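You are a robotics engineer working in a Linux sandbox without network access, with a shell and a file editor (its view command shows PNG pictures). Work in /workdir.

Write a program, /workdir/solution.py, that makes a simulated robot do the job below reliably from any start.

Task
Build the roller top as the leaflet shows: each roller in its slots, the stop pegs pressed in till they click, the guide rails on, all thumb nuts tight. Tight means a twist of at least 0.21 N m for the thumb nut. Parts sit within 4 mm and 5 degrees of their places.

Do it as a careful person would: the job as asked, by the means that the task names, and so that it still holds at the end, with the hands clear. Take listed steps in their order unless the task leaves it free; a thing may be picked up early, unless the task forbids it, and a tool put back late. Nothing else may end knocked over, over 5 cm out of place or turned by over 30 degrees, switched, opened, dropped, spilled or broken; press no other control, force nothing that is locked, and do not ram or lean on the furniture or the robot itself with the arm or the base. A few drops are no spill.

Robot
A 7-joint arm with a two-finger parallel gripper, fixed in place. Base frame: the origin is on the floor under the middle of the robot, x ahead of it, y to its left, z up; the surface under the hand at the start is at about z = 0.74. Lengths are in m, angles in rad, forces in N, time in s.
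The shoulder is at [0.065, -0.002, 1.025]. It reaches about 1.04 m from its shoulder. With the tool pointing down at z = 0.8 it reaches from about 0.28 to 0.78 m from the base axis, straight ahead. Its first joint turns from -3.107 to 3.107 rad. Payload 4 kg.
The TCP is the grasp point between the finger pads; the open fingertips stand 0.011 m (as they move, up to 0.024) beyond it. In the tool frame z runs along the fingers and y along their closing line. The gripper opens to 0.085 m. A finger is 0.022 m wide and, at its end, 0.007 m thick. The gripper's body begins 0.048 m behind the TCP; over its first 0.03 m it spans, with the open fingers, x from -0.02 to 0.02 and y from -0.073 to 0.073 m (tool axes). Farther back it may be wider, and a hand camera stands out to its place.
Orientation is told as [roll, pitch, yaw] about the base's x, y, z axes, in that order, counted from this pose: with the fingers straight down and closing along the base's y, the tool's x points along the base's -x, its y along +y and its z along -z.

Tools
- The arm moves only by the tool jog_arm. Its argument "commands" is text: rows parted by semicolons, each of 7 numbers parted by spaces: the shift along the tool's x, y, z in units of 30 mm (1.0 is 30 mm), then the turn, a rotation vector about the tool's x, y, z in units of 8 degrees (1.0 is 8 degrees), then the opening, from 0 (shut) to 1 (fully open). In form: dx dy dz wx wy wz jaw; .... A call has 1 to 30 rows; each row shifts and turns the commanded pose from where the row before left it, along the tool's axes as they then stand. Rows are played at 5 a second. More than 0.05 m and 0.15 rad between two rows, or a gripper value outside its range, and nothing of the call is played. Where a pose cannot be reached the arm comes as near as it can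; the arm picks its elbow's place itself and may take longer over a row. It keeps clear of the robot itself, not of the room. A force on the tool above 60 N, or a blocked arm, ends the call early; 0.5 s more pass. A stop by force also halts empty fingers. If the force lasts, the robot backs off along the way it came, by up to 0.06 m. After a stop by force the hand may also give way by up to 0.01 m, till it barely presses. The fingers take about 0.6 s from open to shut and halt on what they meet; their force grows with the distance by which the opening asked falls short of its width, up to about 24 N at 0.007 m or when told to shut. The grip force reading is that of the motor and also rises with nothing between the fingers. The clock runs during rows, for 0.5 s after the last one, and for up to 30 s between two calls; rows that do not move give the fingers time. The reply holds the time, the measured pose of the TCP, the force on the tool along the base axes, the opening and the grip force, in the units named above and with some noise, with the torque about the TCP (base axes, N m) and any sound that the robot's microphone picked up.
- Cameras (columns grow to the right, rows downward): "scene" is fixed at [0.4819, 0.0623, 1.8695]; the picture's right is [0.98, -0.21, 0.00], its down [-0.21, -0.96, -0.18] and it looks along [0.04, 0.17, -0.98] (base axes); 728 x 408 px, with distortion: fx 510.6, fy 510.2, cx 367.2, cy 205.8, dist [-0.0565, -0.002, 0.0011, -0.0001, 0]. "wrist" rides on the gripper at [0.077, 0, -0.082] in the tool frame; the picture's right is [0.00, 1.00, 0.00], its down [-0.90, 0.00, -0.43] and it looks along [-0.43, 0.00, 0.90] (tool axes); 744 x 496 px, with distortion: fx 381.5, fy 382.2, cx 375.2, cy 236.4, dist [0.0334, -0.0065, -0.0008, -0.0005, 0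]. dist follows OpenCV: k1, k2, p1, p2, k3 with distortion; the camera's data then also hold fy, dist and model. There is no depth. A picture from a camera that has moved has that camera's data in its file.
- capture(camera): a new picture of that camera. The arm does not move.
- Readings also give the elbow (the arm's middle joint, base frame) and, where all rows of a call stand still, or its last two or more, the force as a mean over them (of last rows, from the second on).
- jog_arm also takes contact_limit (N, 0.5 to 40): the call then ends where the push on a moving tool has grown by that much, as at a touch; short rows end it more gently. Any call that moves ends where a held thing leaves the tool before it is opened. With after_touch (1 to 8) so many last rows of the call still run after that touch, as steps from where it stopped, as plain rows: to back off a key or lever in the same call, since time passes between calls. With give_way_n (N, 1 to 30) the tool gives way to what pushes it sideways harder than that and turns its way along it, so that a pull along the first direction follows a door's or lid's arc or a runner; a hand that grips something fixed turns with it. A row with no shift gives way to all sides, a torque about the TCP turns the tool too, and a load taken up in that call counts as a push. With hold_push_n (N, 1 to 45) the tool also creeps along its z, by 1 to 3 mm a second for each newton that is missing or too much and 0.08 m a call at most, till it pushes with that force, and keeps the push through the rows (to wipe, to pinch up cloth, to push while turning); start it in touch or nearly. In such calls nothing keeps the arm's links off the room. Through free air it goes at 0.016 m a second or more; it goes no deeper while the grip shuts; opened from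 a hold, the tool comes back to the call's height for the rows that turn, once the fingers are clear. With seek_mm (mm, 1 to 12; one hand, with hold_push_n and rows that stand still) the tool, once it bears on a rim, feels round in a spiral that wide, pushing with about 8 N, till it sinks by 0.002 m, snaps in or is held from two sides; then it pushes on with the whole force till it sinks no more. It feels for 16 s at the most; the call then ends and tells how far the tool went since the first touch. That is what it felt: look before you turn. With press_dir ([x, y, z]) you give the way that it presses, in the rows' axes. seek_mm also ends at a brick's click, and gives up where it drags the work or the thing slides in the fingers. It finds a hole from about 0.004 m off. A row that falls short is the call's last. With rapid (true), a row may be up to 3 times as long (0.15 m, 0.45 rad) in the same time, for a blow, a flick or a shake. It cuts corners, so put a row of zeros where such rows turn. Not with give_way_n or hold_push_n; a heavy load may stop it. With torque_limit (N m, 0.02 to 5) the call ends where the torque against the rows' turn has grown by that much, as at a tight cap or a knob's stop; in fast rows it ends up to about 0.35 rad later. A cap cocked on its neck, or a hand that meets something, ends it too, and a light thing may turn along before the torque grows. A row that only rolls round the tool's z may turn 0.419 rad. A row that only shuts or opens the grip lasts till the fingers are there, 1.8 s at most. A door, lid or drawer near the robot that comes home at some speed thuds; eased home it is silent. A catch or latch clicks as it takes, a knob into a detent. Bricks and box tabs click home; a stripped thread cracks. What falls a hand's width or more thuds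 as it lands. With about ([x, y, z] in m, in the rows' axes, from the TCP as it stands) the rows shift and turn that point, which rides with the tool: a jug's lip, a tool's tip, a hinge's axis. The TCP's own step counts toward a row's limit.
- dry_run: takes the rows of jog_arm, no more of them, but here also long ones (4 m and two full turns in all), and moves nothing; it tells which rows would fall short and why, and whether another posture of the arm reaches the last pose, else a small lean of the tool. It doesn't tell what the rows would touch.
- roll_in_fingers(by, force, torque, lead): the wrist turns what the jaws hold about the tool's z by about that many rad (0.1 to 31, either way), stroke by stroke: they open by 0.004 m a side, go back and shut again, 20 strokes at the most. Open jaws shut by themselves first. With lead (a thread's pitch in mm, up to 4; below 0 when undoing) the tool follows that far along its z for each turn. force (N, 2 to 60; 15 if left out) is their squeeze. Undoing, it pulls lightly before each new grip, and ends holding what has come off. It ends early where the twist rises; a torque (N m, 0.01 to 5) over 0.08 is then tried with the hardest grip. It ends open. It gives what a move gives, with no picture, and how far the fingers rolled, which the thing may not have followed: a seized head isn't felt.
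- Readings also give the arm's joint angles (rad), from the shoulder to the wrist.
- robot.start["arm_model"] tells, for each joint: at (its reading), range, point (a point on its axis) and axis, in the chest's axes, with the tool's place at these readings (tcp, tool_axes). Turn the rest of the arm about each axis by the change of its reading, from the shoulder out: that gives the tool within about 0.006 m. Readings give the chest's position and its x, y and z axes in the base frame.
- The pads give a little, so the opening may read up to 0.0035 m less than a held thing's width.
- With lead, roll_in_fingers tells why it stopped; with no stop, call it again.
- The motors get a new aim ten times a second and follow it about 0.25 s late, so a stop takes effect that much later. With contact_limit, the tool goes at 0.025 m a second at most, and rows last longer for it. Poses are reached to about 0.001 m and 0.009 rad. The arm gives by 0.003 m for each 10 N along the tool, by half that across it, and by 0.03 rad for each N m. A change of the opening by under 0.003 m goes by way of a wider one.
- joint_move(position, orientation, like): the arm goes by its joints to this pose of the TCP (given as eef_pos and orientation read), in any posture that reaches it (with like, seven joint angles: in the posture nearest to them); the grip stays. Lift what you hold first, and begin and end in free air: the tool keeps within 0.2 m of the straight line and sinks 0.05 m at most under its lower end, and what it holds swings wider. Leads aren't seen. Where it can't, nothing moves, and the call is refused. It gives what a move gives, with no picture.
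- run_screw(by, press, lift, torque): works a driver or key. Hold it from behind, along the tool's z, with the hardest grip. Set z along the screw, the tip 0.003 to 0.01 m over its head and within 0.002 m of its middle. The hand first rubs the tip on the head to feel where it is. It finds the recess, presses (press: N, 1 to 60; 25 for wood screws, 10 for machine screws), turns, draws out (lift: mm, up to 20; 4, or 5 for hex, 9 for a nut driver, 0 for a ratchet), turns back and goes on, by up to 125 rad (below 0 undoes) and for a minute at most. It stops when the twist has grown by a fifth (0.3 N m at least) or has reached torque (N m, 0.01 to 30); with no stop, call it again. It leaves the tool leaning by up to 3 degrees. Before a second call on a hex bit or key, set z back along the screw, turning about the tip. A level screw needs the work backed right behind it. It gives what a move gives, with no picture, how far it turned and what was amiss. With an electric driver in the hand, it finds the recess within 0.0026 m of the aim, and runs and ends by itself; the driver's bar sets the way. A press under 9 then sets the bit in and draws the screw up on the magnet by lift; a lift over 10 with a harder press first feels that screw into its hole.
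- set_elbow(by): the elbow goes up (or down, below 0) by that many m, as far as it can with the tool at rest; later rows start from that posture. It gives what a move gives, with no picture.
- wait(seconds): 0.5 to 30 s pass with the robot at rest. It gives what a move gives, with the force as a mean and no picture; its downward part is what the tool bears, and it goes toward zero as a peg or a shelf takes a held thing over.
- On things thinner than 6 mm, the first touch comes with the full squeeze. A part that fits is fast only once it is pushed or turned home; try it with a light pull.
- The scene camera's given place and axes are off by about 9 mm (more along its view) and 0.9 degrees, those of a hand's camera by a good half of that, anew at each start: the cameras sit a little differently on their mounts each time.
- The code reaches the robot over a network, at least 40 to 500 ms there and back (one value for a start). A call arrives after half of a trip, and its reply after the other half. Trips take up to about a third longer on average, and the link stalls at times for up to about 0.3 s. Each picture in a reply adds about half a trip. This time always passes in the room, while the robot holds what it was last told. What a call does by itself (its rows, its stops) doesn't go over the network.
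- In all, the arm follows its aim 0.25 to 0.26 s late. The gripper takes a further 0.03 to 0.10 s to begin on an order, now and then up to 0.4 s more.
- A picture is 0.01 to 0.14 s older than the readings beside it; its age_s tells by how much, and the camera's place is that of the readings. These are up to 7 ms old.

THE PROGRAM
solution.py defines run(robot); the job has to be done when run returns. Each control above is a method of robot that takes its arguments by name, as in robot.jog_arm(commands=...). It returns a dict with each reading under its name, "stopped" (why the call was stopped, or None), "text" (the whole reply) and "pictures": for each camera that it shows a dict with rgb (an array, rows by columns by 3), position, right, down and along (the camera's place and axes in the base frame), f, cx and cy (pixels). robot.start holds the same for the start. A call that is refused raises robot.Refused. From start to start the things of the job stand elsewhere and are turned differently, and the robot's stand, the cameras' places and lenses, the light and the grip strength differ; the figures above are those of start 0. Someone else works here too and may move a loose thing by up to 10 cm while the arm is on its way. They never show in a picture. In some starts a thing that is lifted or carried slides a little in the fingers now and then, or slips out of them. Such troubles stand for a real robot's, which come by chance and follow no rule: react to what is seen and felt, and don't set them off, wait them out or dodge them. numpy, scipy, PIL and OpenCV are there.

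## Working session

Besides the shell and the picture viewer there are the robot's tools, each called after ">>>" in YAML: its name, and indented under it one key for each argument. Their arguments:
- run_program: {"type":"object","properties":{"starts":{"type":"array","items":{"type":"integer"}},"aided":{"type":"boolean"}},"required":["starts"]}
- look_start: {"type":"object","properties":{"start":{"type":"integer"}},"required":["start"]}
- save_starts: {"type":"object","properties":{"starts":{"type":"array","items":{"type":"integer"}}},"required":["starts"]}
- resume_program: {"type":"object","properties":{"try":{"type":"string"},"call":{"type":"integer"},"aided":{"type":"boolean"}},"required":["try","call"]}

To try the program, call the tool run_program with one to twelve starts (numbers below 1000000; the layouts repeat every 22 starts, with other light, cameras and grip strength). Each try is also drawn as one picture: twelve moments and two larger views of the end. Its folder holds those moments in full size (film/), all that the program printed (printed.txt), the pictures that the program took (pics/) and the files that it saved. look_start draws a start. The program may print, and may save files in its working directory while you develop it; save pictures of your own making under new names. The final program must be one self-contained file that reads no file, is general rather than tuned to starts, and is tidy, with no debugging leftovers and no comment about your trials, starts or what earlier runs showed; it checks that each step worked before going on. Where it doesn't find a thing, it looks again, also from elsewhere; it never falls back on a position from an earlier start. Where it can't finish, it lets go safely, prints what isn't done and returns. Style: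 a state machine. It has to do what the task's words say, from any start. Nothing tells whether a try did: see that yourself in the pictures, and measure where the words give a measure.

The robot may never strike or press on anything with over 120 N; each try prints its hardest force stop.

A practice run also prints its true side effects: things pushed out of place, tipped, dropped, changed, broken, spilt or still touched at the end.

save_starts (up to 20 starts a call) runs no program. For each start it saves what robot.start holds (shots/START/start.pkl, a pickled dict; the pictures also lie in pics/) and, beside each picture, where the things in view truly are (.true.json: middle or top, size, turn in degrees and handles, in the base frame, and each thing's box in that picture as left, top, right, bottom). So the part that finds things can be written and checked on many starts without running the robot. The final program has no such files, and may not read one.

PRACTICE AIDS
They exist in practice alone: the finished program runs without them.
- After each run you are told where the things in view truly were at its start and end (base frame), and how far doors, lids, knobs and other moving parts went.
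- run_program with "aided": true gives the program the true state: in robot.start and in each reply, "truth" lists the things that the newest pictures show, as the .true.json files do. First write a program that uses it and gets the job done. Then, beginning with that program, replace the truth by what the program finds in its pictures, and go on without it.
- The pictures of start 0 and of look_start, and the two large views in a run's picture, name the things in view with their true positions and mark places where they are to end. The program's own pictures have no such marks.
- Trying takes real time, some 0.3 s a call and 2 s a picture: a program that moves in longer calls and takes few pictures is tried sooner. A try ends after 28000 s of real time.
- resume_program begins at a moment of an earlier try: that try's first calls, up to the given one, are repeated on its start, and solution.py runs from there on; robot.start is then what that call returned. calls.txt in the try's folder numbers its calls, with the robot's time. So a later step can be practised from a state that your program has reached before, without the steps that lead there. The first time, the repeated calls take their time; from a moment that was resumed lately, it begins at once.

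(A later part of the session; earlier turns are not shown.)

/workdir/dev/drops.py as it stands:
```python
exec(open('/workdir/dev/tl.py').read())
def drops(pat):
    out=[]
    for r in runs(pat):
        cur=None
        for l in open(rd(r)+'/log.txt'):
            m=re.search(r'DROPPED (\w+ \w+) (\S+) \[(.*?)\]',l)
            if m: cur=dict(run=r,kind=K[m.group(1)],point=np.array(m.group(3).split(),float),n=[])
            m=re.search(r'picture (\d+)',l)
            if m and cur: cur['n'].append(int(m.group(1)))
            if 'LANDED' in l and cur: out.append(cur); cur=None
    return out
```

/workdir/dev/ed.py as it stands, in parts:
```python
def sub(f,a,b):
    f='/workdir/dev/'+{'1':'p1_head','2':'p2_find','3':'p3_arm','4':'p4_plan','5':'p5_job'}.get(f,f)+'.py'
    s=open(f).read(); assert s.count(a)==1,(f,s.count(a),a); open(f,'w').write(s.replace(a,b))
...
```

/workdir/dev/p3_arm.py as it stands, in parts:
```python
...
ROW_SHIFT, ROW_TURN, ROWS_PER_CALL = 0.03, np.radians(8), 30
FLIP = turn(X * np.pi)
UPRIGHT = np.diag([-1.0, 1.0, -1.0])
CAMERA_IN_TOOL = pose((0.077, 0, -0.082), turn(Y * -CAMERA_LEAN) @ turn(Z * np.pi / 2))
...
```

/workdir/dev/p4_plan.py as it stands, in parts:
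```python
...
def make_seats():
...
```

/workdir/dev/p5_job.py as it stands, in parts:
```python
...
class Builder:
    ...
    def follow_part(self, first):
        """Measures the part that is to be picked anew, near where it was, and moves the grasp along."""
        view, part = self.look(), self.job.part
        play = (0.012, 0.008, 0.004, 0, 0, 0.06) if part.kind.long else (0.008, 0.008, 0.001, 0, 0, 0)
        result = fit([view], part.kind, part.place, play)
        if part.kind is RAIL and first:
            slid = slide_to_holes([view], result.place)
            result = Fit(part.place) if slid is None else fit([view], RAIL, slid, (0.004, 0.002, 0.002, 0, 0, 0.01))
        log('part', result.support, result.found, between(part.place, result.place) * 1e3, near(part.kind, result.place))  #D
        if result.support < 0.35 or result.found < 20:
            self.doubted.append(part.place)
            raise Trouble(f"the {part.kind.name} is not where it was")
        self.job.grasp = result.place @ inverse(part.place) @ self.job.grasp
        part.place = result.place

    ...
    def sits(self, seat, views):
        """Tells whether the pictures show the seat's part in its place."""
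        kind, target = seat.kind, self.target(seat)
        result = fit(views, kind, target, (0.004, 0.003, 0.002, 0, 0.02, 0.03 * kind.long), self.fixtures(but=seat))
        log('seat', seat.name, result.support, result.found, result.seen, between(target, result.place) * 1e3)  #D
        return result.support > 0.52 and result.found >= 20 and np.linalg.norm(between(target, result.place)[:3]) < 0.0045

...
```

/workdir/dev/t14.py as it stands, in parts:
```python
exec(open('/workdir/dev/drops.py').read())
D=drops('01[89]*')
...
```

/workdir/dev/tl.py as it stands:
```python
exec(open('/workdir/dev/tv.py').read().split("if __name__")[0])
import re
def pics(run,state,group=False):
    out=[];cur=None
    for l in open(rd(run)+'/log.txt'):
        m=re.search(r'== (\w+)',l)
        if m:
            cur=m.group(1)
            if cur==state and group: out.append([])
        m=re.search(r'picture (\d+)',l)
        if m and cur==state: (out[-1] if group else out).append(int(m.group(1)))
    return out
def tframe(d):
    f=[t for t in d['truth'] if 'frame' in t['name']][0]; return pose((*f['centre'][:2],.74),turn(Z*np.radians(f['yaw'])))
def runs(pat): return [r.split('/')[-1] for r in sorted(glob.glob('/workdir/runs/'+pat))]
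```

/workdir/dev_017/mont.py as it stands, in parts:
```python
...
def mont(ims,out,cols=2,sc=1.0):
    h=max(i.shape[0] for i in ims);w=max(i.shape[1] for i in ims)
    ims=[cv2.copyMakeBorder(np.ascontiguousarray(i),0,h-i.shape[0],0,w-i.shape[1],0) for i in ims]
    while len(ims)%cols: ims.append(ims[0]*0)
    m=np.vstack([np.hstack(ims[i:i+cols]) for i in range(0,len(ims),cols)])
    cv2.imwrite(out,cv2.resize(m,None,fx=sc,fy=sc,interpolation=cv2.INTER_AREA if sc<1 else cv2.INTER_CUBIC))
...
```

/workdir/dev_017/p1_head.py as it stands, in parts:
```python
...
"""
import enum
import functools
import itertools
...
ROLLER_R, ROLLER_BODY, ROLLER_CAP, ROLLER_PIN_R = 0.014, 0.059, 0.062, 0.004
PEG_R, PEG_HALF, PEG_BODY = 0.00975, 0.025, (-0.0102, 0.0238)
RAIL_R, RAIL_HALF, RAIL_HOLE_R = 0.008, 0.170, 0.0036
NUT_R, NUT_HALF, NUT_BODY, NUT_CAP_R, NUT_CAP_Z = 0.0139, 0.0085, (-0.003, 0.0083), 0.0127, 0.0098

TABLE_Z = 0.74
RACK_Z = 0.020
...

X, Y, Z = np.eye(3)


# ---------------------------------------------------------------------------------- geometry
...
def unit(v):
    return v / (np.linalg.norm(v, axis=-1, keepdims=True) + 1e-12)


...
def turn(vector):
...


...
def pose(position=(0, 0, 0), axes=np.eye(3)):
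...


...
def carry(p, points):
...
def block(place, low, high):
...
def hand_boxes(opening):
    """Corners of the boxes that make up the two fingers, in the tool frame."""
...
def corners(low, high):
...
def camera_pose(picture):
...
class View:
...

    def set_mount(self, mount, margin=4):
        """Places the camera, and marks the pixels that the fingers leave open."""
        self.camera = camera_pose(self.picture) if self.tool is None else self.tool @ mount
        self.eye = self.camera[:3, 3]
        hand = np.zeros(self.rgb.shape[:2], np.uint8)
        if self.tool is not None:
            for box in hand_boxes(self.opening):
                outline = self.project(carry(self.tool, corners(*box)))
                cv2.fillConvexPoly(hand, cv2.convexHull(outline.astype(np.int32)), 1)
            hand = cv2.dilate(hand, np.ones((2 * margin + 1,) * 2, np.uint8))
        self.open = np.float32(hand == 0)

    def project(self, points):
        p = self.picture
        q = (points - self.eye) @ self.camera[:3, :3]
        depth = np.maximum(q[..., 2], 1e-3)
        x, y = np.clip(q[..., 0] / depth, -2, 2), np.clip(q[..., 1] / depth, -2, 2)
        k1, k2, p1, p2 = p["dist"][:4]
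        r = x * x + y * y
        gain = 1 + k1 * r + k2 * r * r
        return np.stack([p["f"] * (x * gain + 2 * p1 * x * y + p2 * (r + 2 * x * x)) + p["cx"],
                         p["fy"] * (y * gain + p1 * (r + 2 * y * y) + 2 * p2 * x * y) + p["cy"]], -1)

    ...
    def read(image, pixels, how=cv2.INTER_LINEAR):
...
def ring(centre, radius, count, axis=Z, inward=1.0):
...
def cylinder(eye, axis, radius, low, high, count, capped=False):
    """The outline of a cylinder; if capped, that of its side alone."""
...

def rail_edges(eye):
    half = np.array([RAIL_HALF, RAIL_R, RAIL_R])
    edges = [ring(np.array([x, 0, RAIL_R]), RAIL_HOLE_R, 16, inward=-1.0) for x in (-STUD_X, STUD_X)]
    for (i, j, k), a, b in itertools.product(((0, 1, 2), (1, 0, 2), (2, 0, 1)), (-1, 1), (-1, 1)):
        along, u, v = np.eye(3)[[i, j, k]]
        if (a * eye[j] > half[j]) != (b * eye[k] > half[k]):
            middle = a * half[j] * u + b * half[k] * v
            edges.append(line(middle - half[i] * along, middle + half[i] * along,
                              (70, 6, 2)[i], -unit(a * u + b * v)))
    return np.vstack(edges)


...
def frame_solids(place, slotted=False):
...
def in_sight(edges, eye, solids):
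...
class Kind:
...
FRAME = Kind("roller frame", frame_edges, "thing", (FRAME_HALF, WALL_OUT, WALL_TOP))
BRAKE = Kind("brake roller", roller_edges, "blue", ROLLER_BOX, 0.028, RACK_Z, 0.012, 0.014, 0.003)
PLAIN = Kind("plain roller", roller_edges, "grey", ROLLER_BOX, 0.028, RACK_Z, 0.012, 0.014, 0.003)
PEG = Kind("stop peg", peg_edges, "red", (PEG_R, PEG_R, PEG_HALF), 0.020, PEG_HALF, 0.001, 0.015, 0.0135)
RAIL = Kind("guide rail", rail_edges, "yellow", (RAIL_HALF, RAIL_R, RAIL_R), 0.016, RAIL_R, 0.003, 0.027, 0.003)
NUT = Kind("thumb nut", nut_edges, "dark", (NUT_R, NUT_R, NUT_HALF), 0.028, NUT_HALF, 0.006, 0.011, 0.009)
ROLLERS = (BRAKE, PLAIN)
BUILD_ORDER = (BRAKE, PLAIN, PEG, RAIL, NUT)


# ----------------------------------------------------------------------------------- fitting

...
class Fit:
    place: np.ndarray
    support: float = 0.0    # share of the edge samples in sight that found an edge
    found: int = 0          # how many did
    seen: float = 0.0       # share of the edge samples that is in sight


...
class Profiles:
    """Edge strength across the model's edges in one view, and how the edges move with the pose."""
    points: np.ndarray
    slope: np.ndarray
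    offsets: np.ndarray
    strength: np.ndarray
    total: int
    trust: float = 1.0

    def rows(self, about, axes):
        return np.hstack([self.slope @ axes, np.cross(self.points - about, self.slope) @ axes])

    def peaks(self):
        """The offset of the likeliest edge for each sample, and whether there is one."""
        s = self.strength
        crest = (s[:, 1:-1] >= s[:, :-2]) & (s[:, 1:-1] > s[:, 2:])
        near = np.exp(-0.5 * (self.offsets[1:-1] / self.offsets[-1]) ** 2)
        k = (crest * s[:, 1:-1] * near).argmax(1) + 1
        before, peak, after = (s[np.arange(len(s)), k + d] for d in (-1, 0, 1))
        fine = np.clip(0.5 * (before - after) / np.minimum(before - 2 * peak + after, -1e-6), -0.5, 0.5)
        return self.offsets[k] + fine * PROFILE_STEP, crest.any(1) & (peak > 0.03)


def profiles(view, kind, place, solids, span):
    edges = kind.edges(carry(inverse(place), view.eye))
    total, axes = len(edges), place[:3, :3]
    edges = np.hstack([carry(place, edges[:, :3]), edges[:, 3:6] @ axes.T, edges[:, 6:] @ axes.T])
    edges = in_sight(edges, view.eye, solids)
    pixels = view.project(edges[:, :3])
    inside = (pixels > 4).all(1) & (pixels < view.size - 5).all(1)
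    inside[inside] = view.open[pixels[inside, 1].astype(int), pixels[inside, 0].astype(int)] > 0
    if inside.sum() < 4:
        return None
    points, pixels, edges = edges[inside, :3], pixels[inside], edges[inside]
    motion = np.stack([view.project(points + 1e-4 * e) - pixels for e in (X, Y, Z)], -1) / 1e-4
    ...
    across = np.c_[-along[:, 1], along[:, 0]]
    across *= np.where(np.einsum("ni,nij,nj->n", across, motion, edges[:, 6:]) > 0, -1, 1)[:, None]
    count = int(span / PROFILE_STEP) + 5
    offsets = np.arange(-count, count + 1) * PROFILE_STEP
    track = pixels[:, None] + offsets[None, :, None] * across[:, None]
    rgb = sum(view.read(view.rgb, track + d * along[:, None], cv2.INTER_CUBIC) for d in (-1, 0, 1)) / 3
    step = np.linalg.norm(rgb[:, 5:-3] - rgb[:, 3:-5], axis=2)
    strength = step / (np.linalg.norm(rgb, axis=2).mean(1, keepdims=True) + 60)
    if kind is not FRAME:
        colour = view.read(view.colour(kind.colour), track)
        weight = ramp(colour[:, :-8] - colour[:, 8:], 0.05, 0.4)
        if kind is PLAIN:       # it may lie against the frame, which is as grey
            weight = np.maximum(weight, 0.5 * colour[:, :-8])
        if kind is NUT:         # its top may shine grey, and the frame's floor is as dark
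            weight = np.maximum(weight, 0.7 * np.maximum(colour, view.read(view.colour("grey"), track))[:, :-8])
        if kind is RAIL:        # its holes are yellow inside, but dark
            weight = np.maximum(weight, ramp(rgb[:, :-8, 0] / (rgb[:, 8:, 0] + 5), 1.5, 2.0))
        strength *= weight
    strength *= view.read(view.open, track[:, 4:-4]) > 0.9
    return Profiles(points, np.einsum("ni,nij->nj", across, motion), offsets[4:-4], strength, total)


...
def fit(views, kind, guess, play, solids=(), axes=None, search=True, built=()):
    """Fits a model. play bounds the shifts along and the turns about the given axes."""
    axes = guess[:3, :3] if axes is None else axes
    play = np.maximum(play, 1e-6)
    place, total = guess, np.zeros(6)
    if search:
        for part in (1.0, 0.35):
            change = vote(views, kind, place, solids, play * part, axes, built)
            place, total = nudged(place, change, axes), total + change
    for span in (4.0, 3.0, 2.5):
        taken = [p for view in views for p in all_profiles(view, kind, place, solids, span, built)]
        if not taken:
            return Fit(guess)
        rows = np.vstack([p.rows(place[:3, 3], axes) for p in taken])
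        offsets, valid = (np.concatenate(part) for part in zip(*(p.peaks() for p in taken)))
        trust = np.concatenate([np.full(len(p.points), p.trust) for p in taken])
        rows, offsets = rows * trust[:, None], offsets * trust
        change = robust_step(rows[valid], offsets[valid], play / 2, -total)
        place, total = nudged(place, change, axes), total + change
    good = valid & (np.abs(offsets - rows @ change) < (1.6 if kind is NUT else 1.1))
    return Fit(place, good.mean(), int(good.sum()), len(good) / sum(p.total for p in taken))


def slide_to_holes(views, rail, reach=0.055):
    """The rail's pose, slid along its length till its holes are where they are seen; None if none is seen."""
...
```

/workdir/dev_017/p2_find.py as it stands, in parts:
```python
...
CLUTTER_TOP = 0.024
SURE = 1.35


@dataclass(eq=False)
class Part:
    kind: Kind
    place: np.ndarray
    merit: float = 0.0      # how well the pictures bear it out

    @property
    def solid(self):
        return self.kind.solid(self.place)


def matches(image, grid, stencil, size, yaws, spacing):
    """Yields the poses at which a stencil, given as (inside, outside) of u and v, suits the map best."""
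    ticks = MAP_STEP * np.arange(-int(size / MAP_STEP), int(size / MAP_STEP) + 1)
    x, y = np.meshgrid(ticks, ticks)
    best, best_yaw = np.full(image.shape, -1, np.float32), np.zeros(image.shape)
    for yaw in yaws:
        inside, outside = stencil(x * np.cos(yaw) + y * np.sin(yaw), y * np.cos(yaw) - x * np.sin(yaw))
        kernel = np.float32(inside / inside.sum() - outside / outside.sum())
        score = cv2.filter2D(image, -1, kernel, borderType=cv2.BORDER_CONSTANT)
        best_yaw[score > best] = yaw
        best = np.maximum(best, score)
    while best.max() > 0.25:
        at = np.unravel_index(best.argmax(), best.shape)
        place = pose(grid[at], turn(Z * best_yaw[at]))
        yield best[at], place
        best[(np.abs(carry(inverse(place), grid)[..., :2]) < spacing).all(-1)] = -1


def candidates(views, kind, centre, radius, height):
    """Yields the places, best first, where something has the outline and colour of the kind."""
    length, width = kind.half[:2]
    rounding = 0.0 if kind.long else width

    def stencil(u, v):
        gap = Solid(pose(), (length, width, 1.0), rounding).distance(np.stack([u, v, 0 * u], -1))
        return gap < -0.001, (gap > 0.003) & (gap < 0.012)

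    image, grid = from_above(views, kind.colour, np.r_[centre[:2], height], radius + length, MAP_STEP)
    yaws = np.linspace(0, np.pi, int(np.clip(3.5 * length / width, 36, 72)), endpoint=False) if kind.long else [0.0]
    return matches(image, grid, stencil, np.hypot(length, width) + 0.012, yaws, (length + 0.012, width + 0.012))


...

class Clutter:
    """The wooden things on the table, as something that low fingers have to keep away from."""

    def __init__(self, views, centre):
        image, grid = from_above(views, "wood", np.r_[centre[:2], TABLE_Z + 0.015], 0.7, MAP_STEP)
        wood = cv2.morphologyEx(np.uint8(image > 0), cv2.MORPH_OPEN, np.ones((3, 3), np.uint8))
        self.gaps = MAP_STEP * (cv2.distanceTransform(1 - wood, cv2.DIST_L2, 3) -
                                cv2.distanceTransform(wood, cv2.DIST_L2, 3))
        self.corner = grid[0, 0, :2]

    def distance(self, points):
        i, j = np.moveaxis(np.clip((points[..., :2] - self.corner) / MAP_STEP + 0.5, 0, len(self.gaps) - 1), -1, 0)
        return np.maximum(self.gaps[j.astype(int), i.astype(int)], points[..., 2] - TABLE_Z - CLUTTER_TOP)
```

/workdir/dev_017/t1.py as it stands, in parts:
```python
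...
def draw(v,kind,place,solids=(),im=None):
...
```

View /workdir/dev/v/a.png

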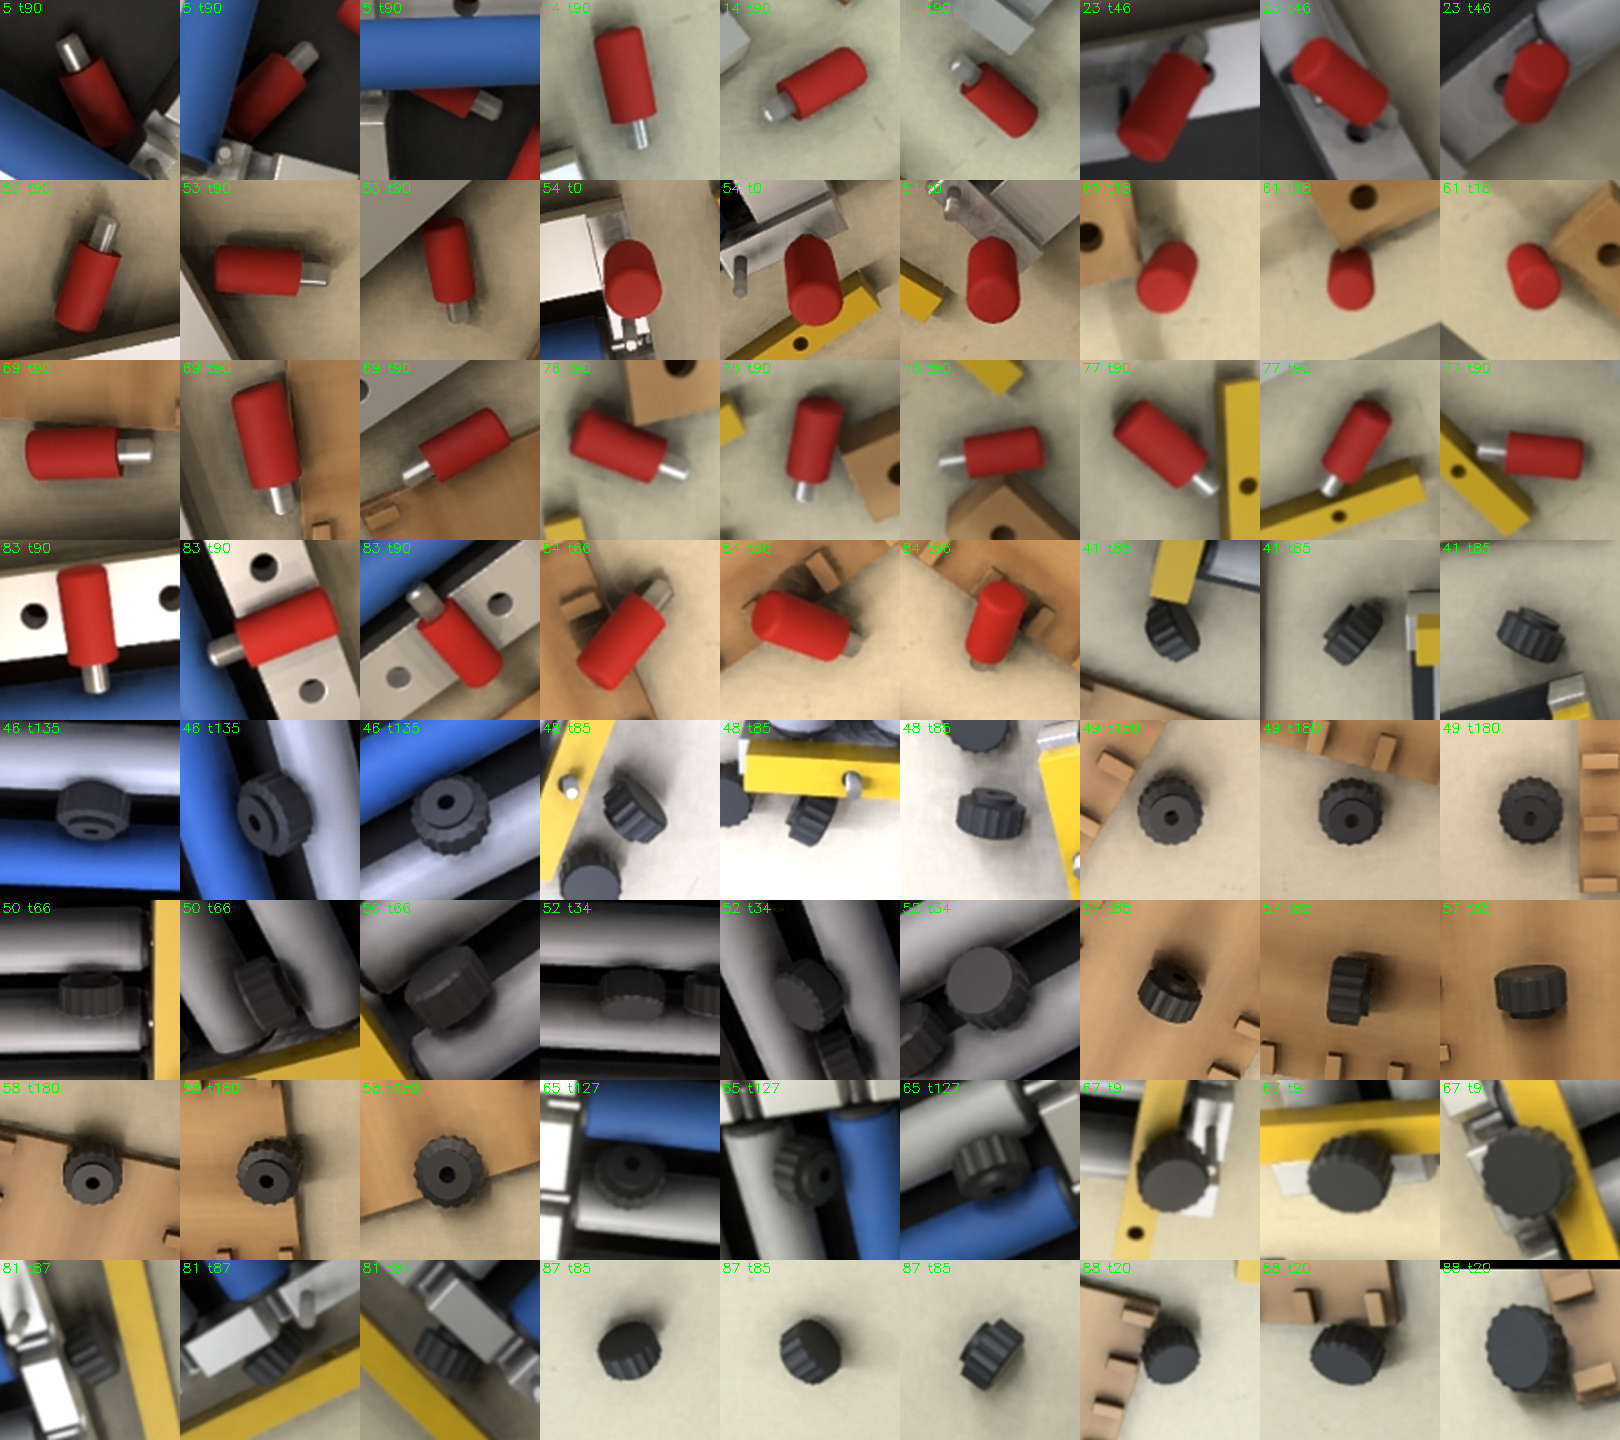

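```bash
cd /workdir; cp -r dev dev_019 2>/dev/null; cat dev/ed.py; cat > /tmp/e1.py <<'E'
exec(open('/workdir/dev/ed.py').read())
sub('1','import enum\n','import copy\nimport enum\n')
sub('1','''PEG_R, PEG_HALF, PEG_BODY = 0.00975, 0.025, (-0.0102, 0.0238)
''','''PEG_R, PEG_HALF, PEG_BODY, PEG_PIN_R = 0.00975, 0.025, (-0.0102, 0.0238), 0.0049
''')
sub('1','''NUT_CAP_Z = 0.0139, 0.0085, (-0.003, 0.0083), 0.0127, 0.0098
''','''NUT_CAP_Z = 0.0139, 0.0085, (-0.003, 0.0083), 0.0127, 0.0098
NUT_HUB_R, NUT_HOLE_R = 0.0088, 0.003
''')
sub('1','''    def set_mount(self, mount, margin=4):
        """Places the camera, and marks the pixels that the fingers leave open."""
        self.camera = camera_pose(self.picture) if self.tool is None else self.tool @ mount
        self.eye = self.camera[:3, 3]
        hand = np.zeros(self.rgb.shape[:2], np.uint8)
        if self.tool is not None:
            for box in hand_boxes(self.opening):
                outline = self.project(carry(self.tool, corners(*box)))
                cv2.fillConvexPoly(hand, cv2.convexHull(outline.astype(np.int32)), 1)
            hand = cv2.dilate(hand, np.ones((2 * margin + 1,) * 2, np.uint8))
        self.open = np.float32(hand == 0)
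''','''    def set_mount(self, mount, margin=4):
        """Places the camera, and marks the pixels that the fingers leave open."""
        self.camera = camera_pose(self.picture) if self.tool is None else self.tool @ mount
        self.eye = self.camera[:3, 3]
        fingers = [] if self.tool is None else [block(self.tool, *box) for box in hand_boxes(self.opening)]
        self.open = self.beside(fingers, margin)

    def beside(self, solids, margin):
        """Marks the pixels that show none of the solids."""
        covered = np.zeros(self.rgb.shape[:2], np.uint8)
        for solid in solids:
            half = np.array(solid.half) - 0.25 * solid.radius
            outline = self.project(carry(solid.place, corners(-half, half)))
            cv2.fillConvexPoly(covered, cv2.convexHull(outline.astype(np.int32)), 1)
        return np.float32(cv2.dilate(covered, np.ones((2 * margin + 1,) * 2, np.uint8)) == 0)

    def without(self, solids):
        """The same view with those solids blanked out."""
        view = copy.copy(self)
        view.open = self.open * self.beside(solids, 1)
        return view
''')
sub('1','''def rail_edges(eye):''','''def pin_edges(eye):
    pin = cylinder(eye, Z, PEG_PIN_R, -PEG_HALF, PEG_BODY[0], 8, capped=eye[2] > -PEG_HALF)
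    body = block(pose(), (-PEG_R, -PEG_R, PEG_BODY[0]), (PEG_R, PEG_R, PEG_BODY[1]))
    return in_sight(pin, eye, [body])


def hub_edges(eye):
    hub = cylinder(eye, Z, NUT_HUB_R, -NUT_HALF, NUT_BODY[0], 4)
    hole = ring(-NUT_HALF * Z, NUT_HOLE_R, 24)[:24 * (unit(eye)[2] < -0.35)]
    body = block(pose(), (-NUT_CAP_R, -NUT_CAP_R, NUT_BODY[0]), (NUT_CAP_R, NUT_CAP_R, NUT_HALF))
    return in_sight(np.vstack([hub[hub[:, 2] < NUT_BODY[0] - 0.001], hole]), eye, [body])


def rail_edges(eye):''')
sub('1','''BUILD_ORDER = (BRAKE, PLAIN, PEG, RAIL, NUT)
''','''BUILD_ORDER = (BRAKE, PLAIN, PEG, RAIL, NUT)
# What tells a part's lower end from its upper one.
FEET = {PEG: Kind("pin", pin_edges, "thing", PEG.half), NUT: Kind("hub", hub_edges, "thing", NUT.half)}
''')
sub('1','''    if kind is not FRAME:
        colour''','''    if kind.colour != "thing":
        colour''')
sub('1','''    seen: float = 0.0       # share of the edge samples that is in sight
''','''    tried: int = 0          # how many were in sight

    @property
    def evidence(self):
        return self.found - 0.5 * self.tried
''')
sub('1',"int(good.sum()), len(good) / sum(p.total for p in taken))","int(good.sum()), len(good))")
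sub('1',"    total: int\n","")
sub('1',"    total, axes = len(edges), place[:3, :3]\n","    axes = place[:3, :3]\n")
sub('1',"offsets[4:-4], strength, total)","offsets[4:-4], strength)")
sub('5',"result.found, result.seen, ","result.found, ")
sub('2','''    merit: float = 0.0      # how well the pictures bear it out

''','''    merit: float = 0.0      # how well the pictures bear it out
    quarters: int = 0       # quarter turns from its proper way up
    stray: bool = False

    @property
    def level(self):
        """Its pose, but with z toward the side that lies up."""
        return self.place @ pose(axes=turn(Y * np.pi / 2 * self.quarters * (not self.kind.long)))

''')
sub('2',"    while best.max() > 0.25:","    while best.max() > least:")
sub('2',"def matches(image, grid, stencil, size, yaws, spacing):","def matches(image, grid, stencil, size, yaws, spacing, least=0.25):")
sub('2',"def candidates(views, kind, centre, radius, height):","def candidates(views, kind, centre, radius, height, least=0.25):")
sub('2',"    return matches(image, grid, stencil, np.hypot(length, width) + 0.012, yaws, (length + 0.012, width + 0.012))",
"    spacing = (length + 0.012, width + 0.012)\n    return matches(image, grid, stencil, np.hypot(length, width) + 0.012, yaws, spacing, least)")
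sub('2','''class Clutter:''','''def attitudes(kind):
    """Ways of lying from which to start a fit. A long part gets its yaw from its outline."""
    if kind.long:
        return [turn(Y * slope * 0.016 / kind.half[0]) for slope in (0, -1, 1, -2, 2)]
    return [turn(Z * yaw) @ turn(Y * tilt) for tilt, count, span in ((0, 1, 2), (0.55, 6, 2), (1.05, 10, 2), (1.57, 6, 1))
            for yaw in np.linspace(0, span * np.pi, count, endpoint=False)]


def as_it_lies(views, kind, place, solids):
    """The part at a fitted pose, with the way up that its pin, hub or holes show, and small tilts dropped."""
    if kind.long:
        yaw, slope, roll = Rotation.from_matrix(place[:3, :3]).as_euler("ZYX")
        roll = roll if kind is RAIL and abs(roll) > 0.15 else 0.0
        place = pose(place[:3, 3], turn(Z * yaw) @ turn(Y * slope) @ turn(X * roll))
        holed = slide_to_holes(views, place, 0.02) if kind is RAIL else place
        return Part(kind, place if holed is None else holed, quarters=int(holed is None), stray=True)
    body = np.mean(PEG_BODY if kind is PEG else (NUT_BODY[0], NUT_CAP_Z))
    twins = [fit(views, kind, guess, (0.002, 0.002, 0.002, 0.15, 0.15, 0), solids, search=False)
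             for guess in (place, place @ pose(2 * body * Z, FLIP))]
    feet = [fit(views, FEET[kind], twin.place, np.full(6, 0.0005), solids, search=False) for twin in twins]
    log('twins', [(t.evidence, f.found, f.tried) for t, f in zip(twins, feet)])  #D
    place = max(zip(twins, feet), key=lambda both: both[0].evidence + 2 * both[1].evidence)[0].place
    tilt = np.arccos(place[2, 2])
    quarters = round(tilt / (np.pi / 2))
    tilt = quarters * np.pi / 2 if abs(tilt - quarters * np.pi / 2) < 0.1 else tilt
    axes = turn(Z * np.arctan2(-place[1, 2], -place[0, 2])) @ turn(Y * -tilt)
    return Part(kind, pose(place[:3, 3], axes), quarters=quarters, stray=True)


def find_stray(views, kind, centre, radius, solids, known):
    """The likeliest part of a kind near centre, however and on whatever it lies, but for the known ones."""
    blanked = [view.without(known) for view in views]
    leads = [lead for height in STRAY_HEIGHTS
             for lead in itertools.islice(candidates(blanked, kind, centre, radius, TABLE_Z + height, 0.12), 3)]
    tilt = 0.009 / kind.half[0] if kind.long else 0.3
    play = np.array((0.015, 0.008, 0.010, 0.2 * (kind is RAIL), tilt, 0.07) if kind.long else
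                    (0.008, 0.008, 0.008, tilt, tilt, 0))
    best, tried = Fit(None), []
    for score, lead in sorted(leads, key=lambda lead: -lead[0]):
        if len(tried) == 5 or best.support > 0.85 or any(np.linalg.norm((lead - other)[:3, 3]) < 0.02 for other in tried):
            continue
        tried.append(lead)
        fits = [fit(views, kind, lead @ pose(axes=axes), play, solids) for axes in attitudes(kind)]
        fits = [fit(views, kind, f.place, play / 2, solids) for f in sorted(fits, key=lambda f: -f.evidence)[:2]]
        log('stray?', score, lead[:3, 3], [(f.support, f.found, f.place[:3, 3]) for f in fits])  #D
        for f in fits:
            middle = f.place[:3, 3]
            if f.evidence > max(best.evidence, 8) and middle[2] > TABLE_Z + 0.004 and \\
                    all(solid.distance(middle) > 0.002 for solid in [*known, *solids]):
                best = f
    return None if best.place is None else as_it_lies(views, kind, best.place, solids)


class Clutter:''')
sub('2',"SURE = 1.35\n","SURE = 1.35\nSTRAY_HEIGHTS = (0.010, 0.023, 0.036, 0.049, 0.062)\n")
sub('3',"FLIP = turn(X * np.pi)\n","")
sub('1',"X, Y, Z = np.eye(3)\n","X, Y, Z = np.eye(3)\nFLIP = np.diag([1.0, -1.0, -1.0])\n")
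E
python3 /tmp/e1.py
cat > dev/t15.py <<'E'
exec(open('/workdir/dev/drops.py').read())
import os
D=drops('01[89]*')
sel=sys.argv[1]
idx=[i for i,d in enumerate(D) if sel in d['kind'].name] if not sel[0].isdigit() else list(map(int,sel.split(',')))
if len(sys.argv)>2 and sys.argv[2]=='v':
    def log(*a): print('    ',*a)
ims=[]
for i in idx:
    d=D[i]; kind=d['kind']; vs=[lv(d['run'],n) for n in d['n'][:3]]; views=[v for v,_ in vs]; p=vs[1][1]; frame=p['frame']
    ts=[]
    for _,q in vs:
        for t in q['truth']:
            if t['name']==kind.name and all(np.linalg.norm(np.array(t['centre'])-u['centre'])>0.01 for u in ts): ts.append(t)
    allt=[t for _,q in vs for t in q['truth'] if t['name'] in K]
    seated=[s for s in make_seats() if any(t['name']==s.kind.name and np.linalg.norm(t['centre']-(frame@s.local)[:3,3])<0.004 for t in allt)]
    ts=[t for t in ts if not any(s.kind is kind and np.linalg.norm(t['centre']-(frame@s.local)[:3,3])<0.004 for s in seated)]
    # the dropped one: not where a part was before the drop
    before=[t for n in range(max(d['n'][0]-12,1),d['n'][0]-1) for t in lv(d['run'],n)[1]['truth'] or [] if t['name']==kind.name]
    new=[t for t in ts if all(np.linalg.norm(np.array(t['centre'])-u['centre'])>0.004 for u in before)] or ts
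    if not new: print(i,'unseen'); continue
    t=min(new,key=lambda t:np.linalg.norm(t['centre'][:2]-d['point'][:2]))
    known=[kind.solid(pose(u['centre'],turn(Z*np.radians(u['yaw']+90*(kind in ROLLERS))))) for u in ts if u is not t]+[kind.solid(frame@s.local) for s in seated if s.kind is kind]
    solids=frame_solids(frame)+[s.kind.solid(frame@s.local) for s in seated]
    t0=time.time(); part=find_stray(views,kind,d['point'],0.16,solids,known)
    s='%d %s %s off %.0f z %.3f tilt %s'%(i,d['run'],kind.name,1e3*np.linalg.norm((t['centre']-d['point'])[:2]),t['centre'][2]-.74,t.get('tilt'))
    if part is None: print(s,'NONE',round(time.time()-t0,1))
    else: print(s,'| err',((part.place[:3,3]-t['centre'])*1e3).round(1),'tilt %.0f'%np.degrees(np.arccos(part.place[2,2])),'q',part.quarters,'%.1fs'%(time.time()-t0))
    place=pose(t['centre']) if part is None else part.place
    for v in views:
        h=int(50+350*kind.half[0]*(2 if kind.long else 0)); base=None
        if part is not None and kind in FEET:
            base=bgr(v).copy()
        im=draw(v,kind,place,solids,zoom=2,half=h)
        if part is not None and kind in FEET:
            im2=draw(v,FEET[kind],place,solids,zoom=2,half=h)
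            if im2.shape==im.shape and im.size: m=(im2[...,0]==0)&(im2.max(2)==255); im[m]=im2[m]
        if im.shape[0]!=im.shape[1] or not im.size: im=np.zeros((200,200,3),np.uint8)
        im=cv2.resize(im,(200,200),interpolation=cv2.INTER_AREA); cv2.putText(im,str(i),(2,12),0,.45,(255,0,255),1); ims.append(im)
    sys.stdout.flush()
mont(ims,'/workdir/dev/v/%s.png'%(sys.argv[3] if len(sys.argv)>3 else 'a'),9,1)
E
export OMP_NUM_THREADS=1 OPENBLAS_NUM_THREADS=1; (python3 dev/t15.py peg q b > /tmp/o1 2>&1 &  python3 dev/t15.py rail q c > /tmp/o2 2>&1; wait); cat /tmp/o1 /tmp/o2
```

```text
def sub(f,a,b):
    f='/workdir/dev/'+{'1':'p1_head','2':'p2_find','3':'p3_arm','4':'p4_plan','5':'p5_job'}.get(f,f)+'.py'
    s=open(f).read(); assert s.count(a)==1,(f,s.count(a),a); open(f,'w').write(s.replace(a,b))
def cut(f,a,z,b):
    """replace from a up to (not including) z"""
    f='/workdir/dev/'+{'1':'p1_head','2':'p2_find','3':'p3_arm','4':'p4_plan','5':'p5_job'}.get(f,f)+'.py'
    s=open(f).read(); assert s.count(a)==1,(f,s.count(a),a); i=s.index(a); j=s.index(z,i+1) if z else len(s)
    open(f,'w').write(s[:i]+b+s[j:])
5 018_start151 stop peg off 43 z 0.017 tilt 90 | err [59.1 -9.3 -0.9] tilt 104 q 1 19.6s
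14 018_start154 stop peg off 71 z 0.010 tilt 90 | err [0.  1.4 2.1] tilt 98 q 1 23.2s
15 018_start154 stop peg off 95 z 0.025 tilt 0 | err [ 0.4  0.1 -0.7] tilt 0 q 0 5.0s
23 018_start157 stop peg off 147 z 0.010 tilt 90 | err [-0.1 -0.1  0.2] tilt 84 q 1 5.7s
/workdir/dev/t15.py:28: RuntimeWarning: invalid value encountered in arccos
  else: print(s,'| err',((part.place[:3,3]-t['centre'])*1e3).round(1),'tilt %.0f'%np.degrees(np.arccos(part.place[2,2])),'q',part.quarters,'%.1fs'%(time.time()-t0))
27 018_start158 stop peg off 43 z 0.025 tilt 0 | err [-0.2  0.2 -1.5] tilt nan q 0 5.6s
28 018_start158 stop peg off 54 z 0.025 tilt 0 | err [-0.   0.1 -1.2] tilt 0 q 0 5.0s
53 019_start165 stop peg off 41 z 0.010 tilt 90 | err [-0.3 -0.3  0.7] tilt 90 q 1 16.3s
54 019_start165 stop peg off 24 z 0.059 tilt 0 | err [ 0.4  0.4 -0.6] tilt 0 q 0 10.5s
61 019_start166 stop peg off 63 z 0.025 tilt 18 | err [ 0.   0.2 -1.1] tilt 18 q 0 6.0s
62 019_start166 stop peg off 32 z 0.025 tilt 0 | err [ 0.2 -0.2 -0.7] tilt 0 q 0 5.3s
69 019_start167 stop peg off 92 z 0.010 tilt 90 | err [-0.4  0.3  0.5] tilt 81 q 1 22.0s
70 019_start167 stop peg off 111 z 0.010 tilt 90 | err [1.5 0.2 1.3] tilt 90 q 1 9.4s
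76 019_start169 stop peg off 74 z 0.010 tilt 90 | err [-0.2 -0.   0.9] tilt 90 q 1 6.0s
77 019_start169 stop peg off 86 z 0.010 tilt 90 | err [0.2 0.7 1.2] tilt 84 q 1 5.6s
83 019_start170 stop peg off 28 z 0.036 tilt 90 | err [-0.2  0.1 -0.4] tilt 81 q 1 15.9s
84 019_start170 stop peg off 53 z 0.014 tilt 66 | err [ 0.3 -0.5 -0.7] tilt 65 q 1 8.1s
29 018_start158 guide rail off 95 z 0.008 tilt 0 | err [-0.2 -0.1 -0.4] tilt 0 q 0 8.3s
30 018_start158 guide rail off 52 z 0.008 tilt 90 | err [-2.1 -2.4 -1.1] tilt 19 q 1 16.3s
55 019_start165 guide rail off 56 z 0.046 tilt 180 | err [-0.3  0.1 -0.4] tilt 0 q 0 9.5s
56 019_start165 guide rail off 80 z 0.008 tilt 0 | err [-0.7  0.6  0.1] tilt 0 q 0 10.2s
63 019_start166 guide rail off 98 z 0.046 tilt 0 | err [-0.7  0.8 -0.5] tilt 0 q 0 10.4s
64 019_start166 guide rail off 75 z 0.008 tilt 0 | err [-1.2 -0.  -0.9] tilt 0 q 0 9.8s
71 019_start167 guide rail off 103 z 0.008 tilt 90 | err [-0.6 -0.8 -0.2] tilt 0 q 1 17.9s
78 019_start169 guide rail off 27 z 0.046 tilt 0 | err [-0.7  0.6  0.1] tilt 0 q 0 10.6s
79 019_start169 guide rail off 73 z 0.008 tilt 90 | err [-0.6 -0.3  0.3] tilt 11 q 1 18.3s
85 019_start170 guide rail off 79 z 0.008 tilt 180 | err [-1.8  0.1 -0.9] tilt 12 q 0 16.0s
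86 019_start170 guide rail off 54 z 0.018 tilt 86 NONE 15.2
```

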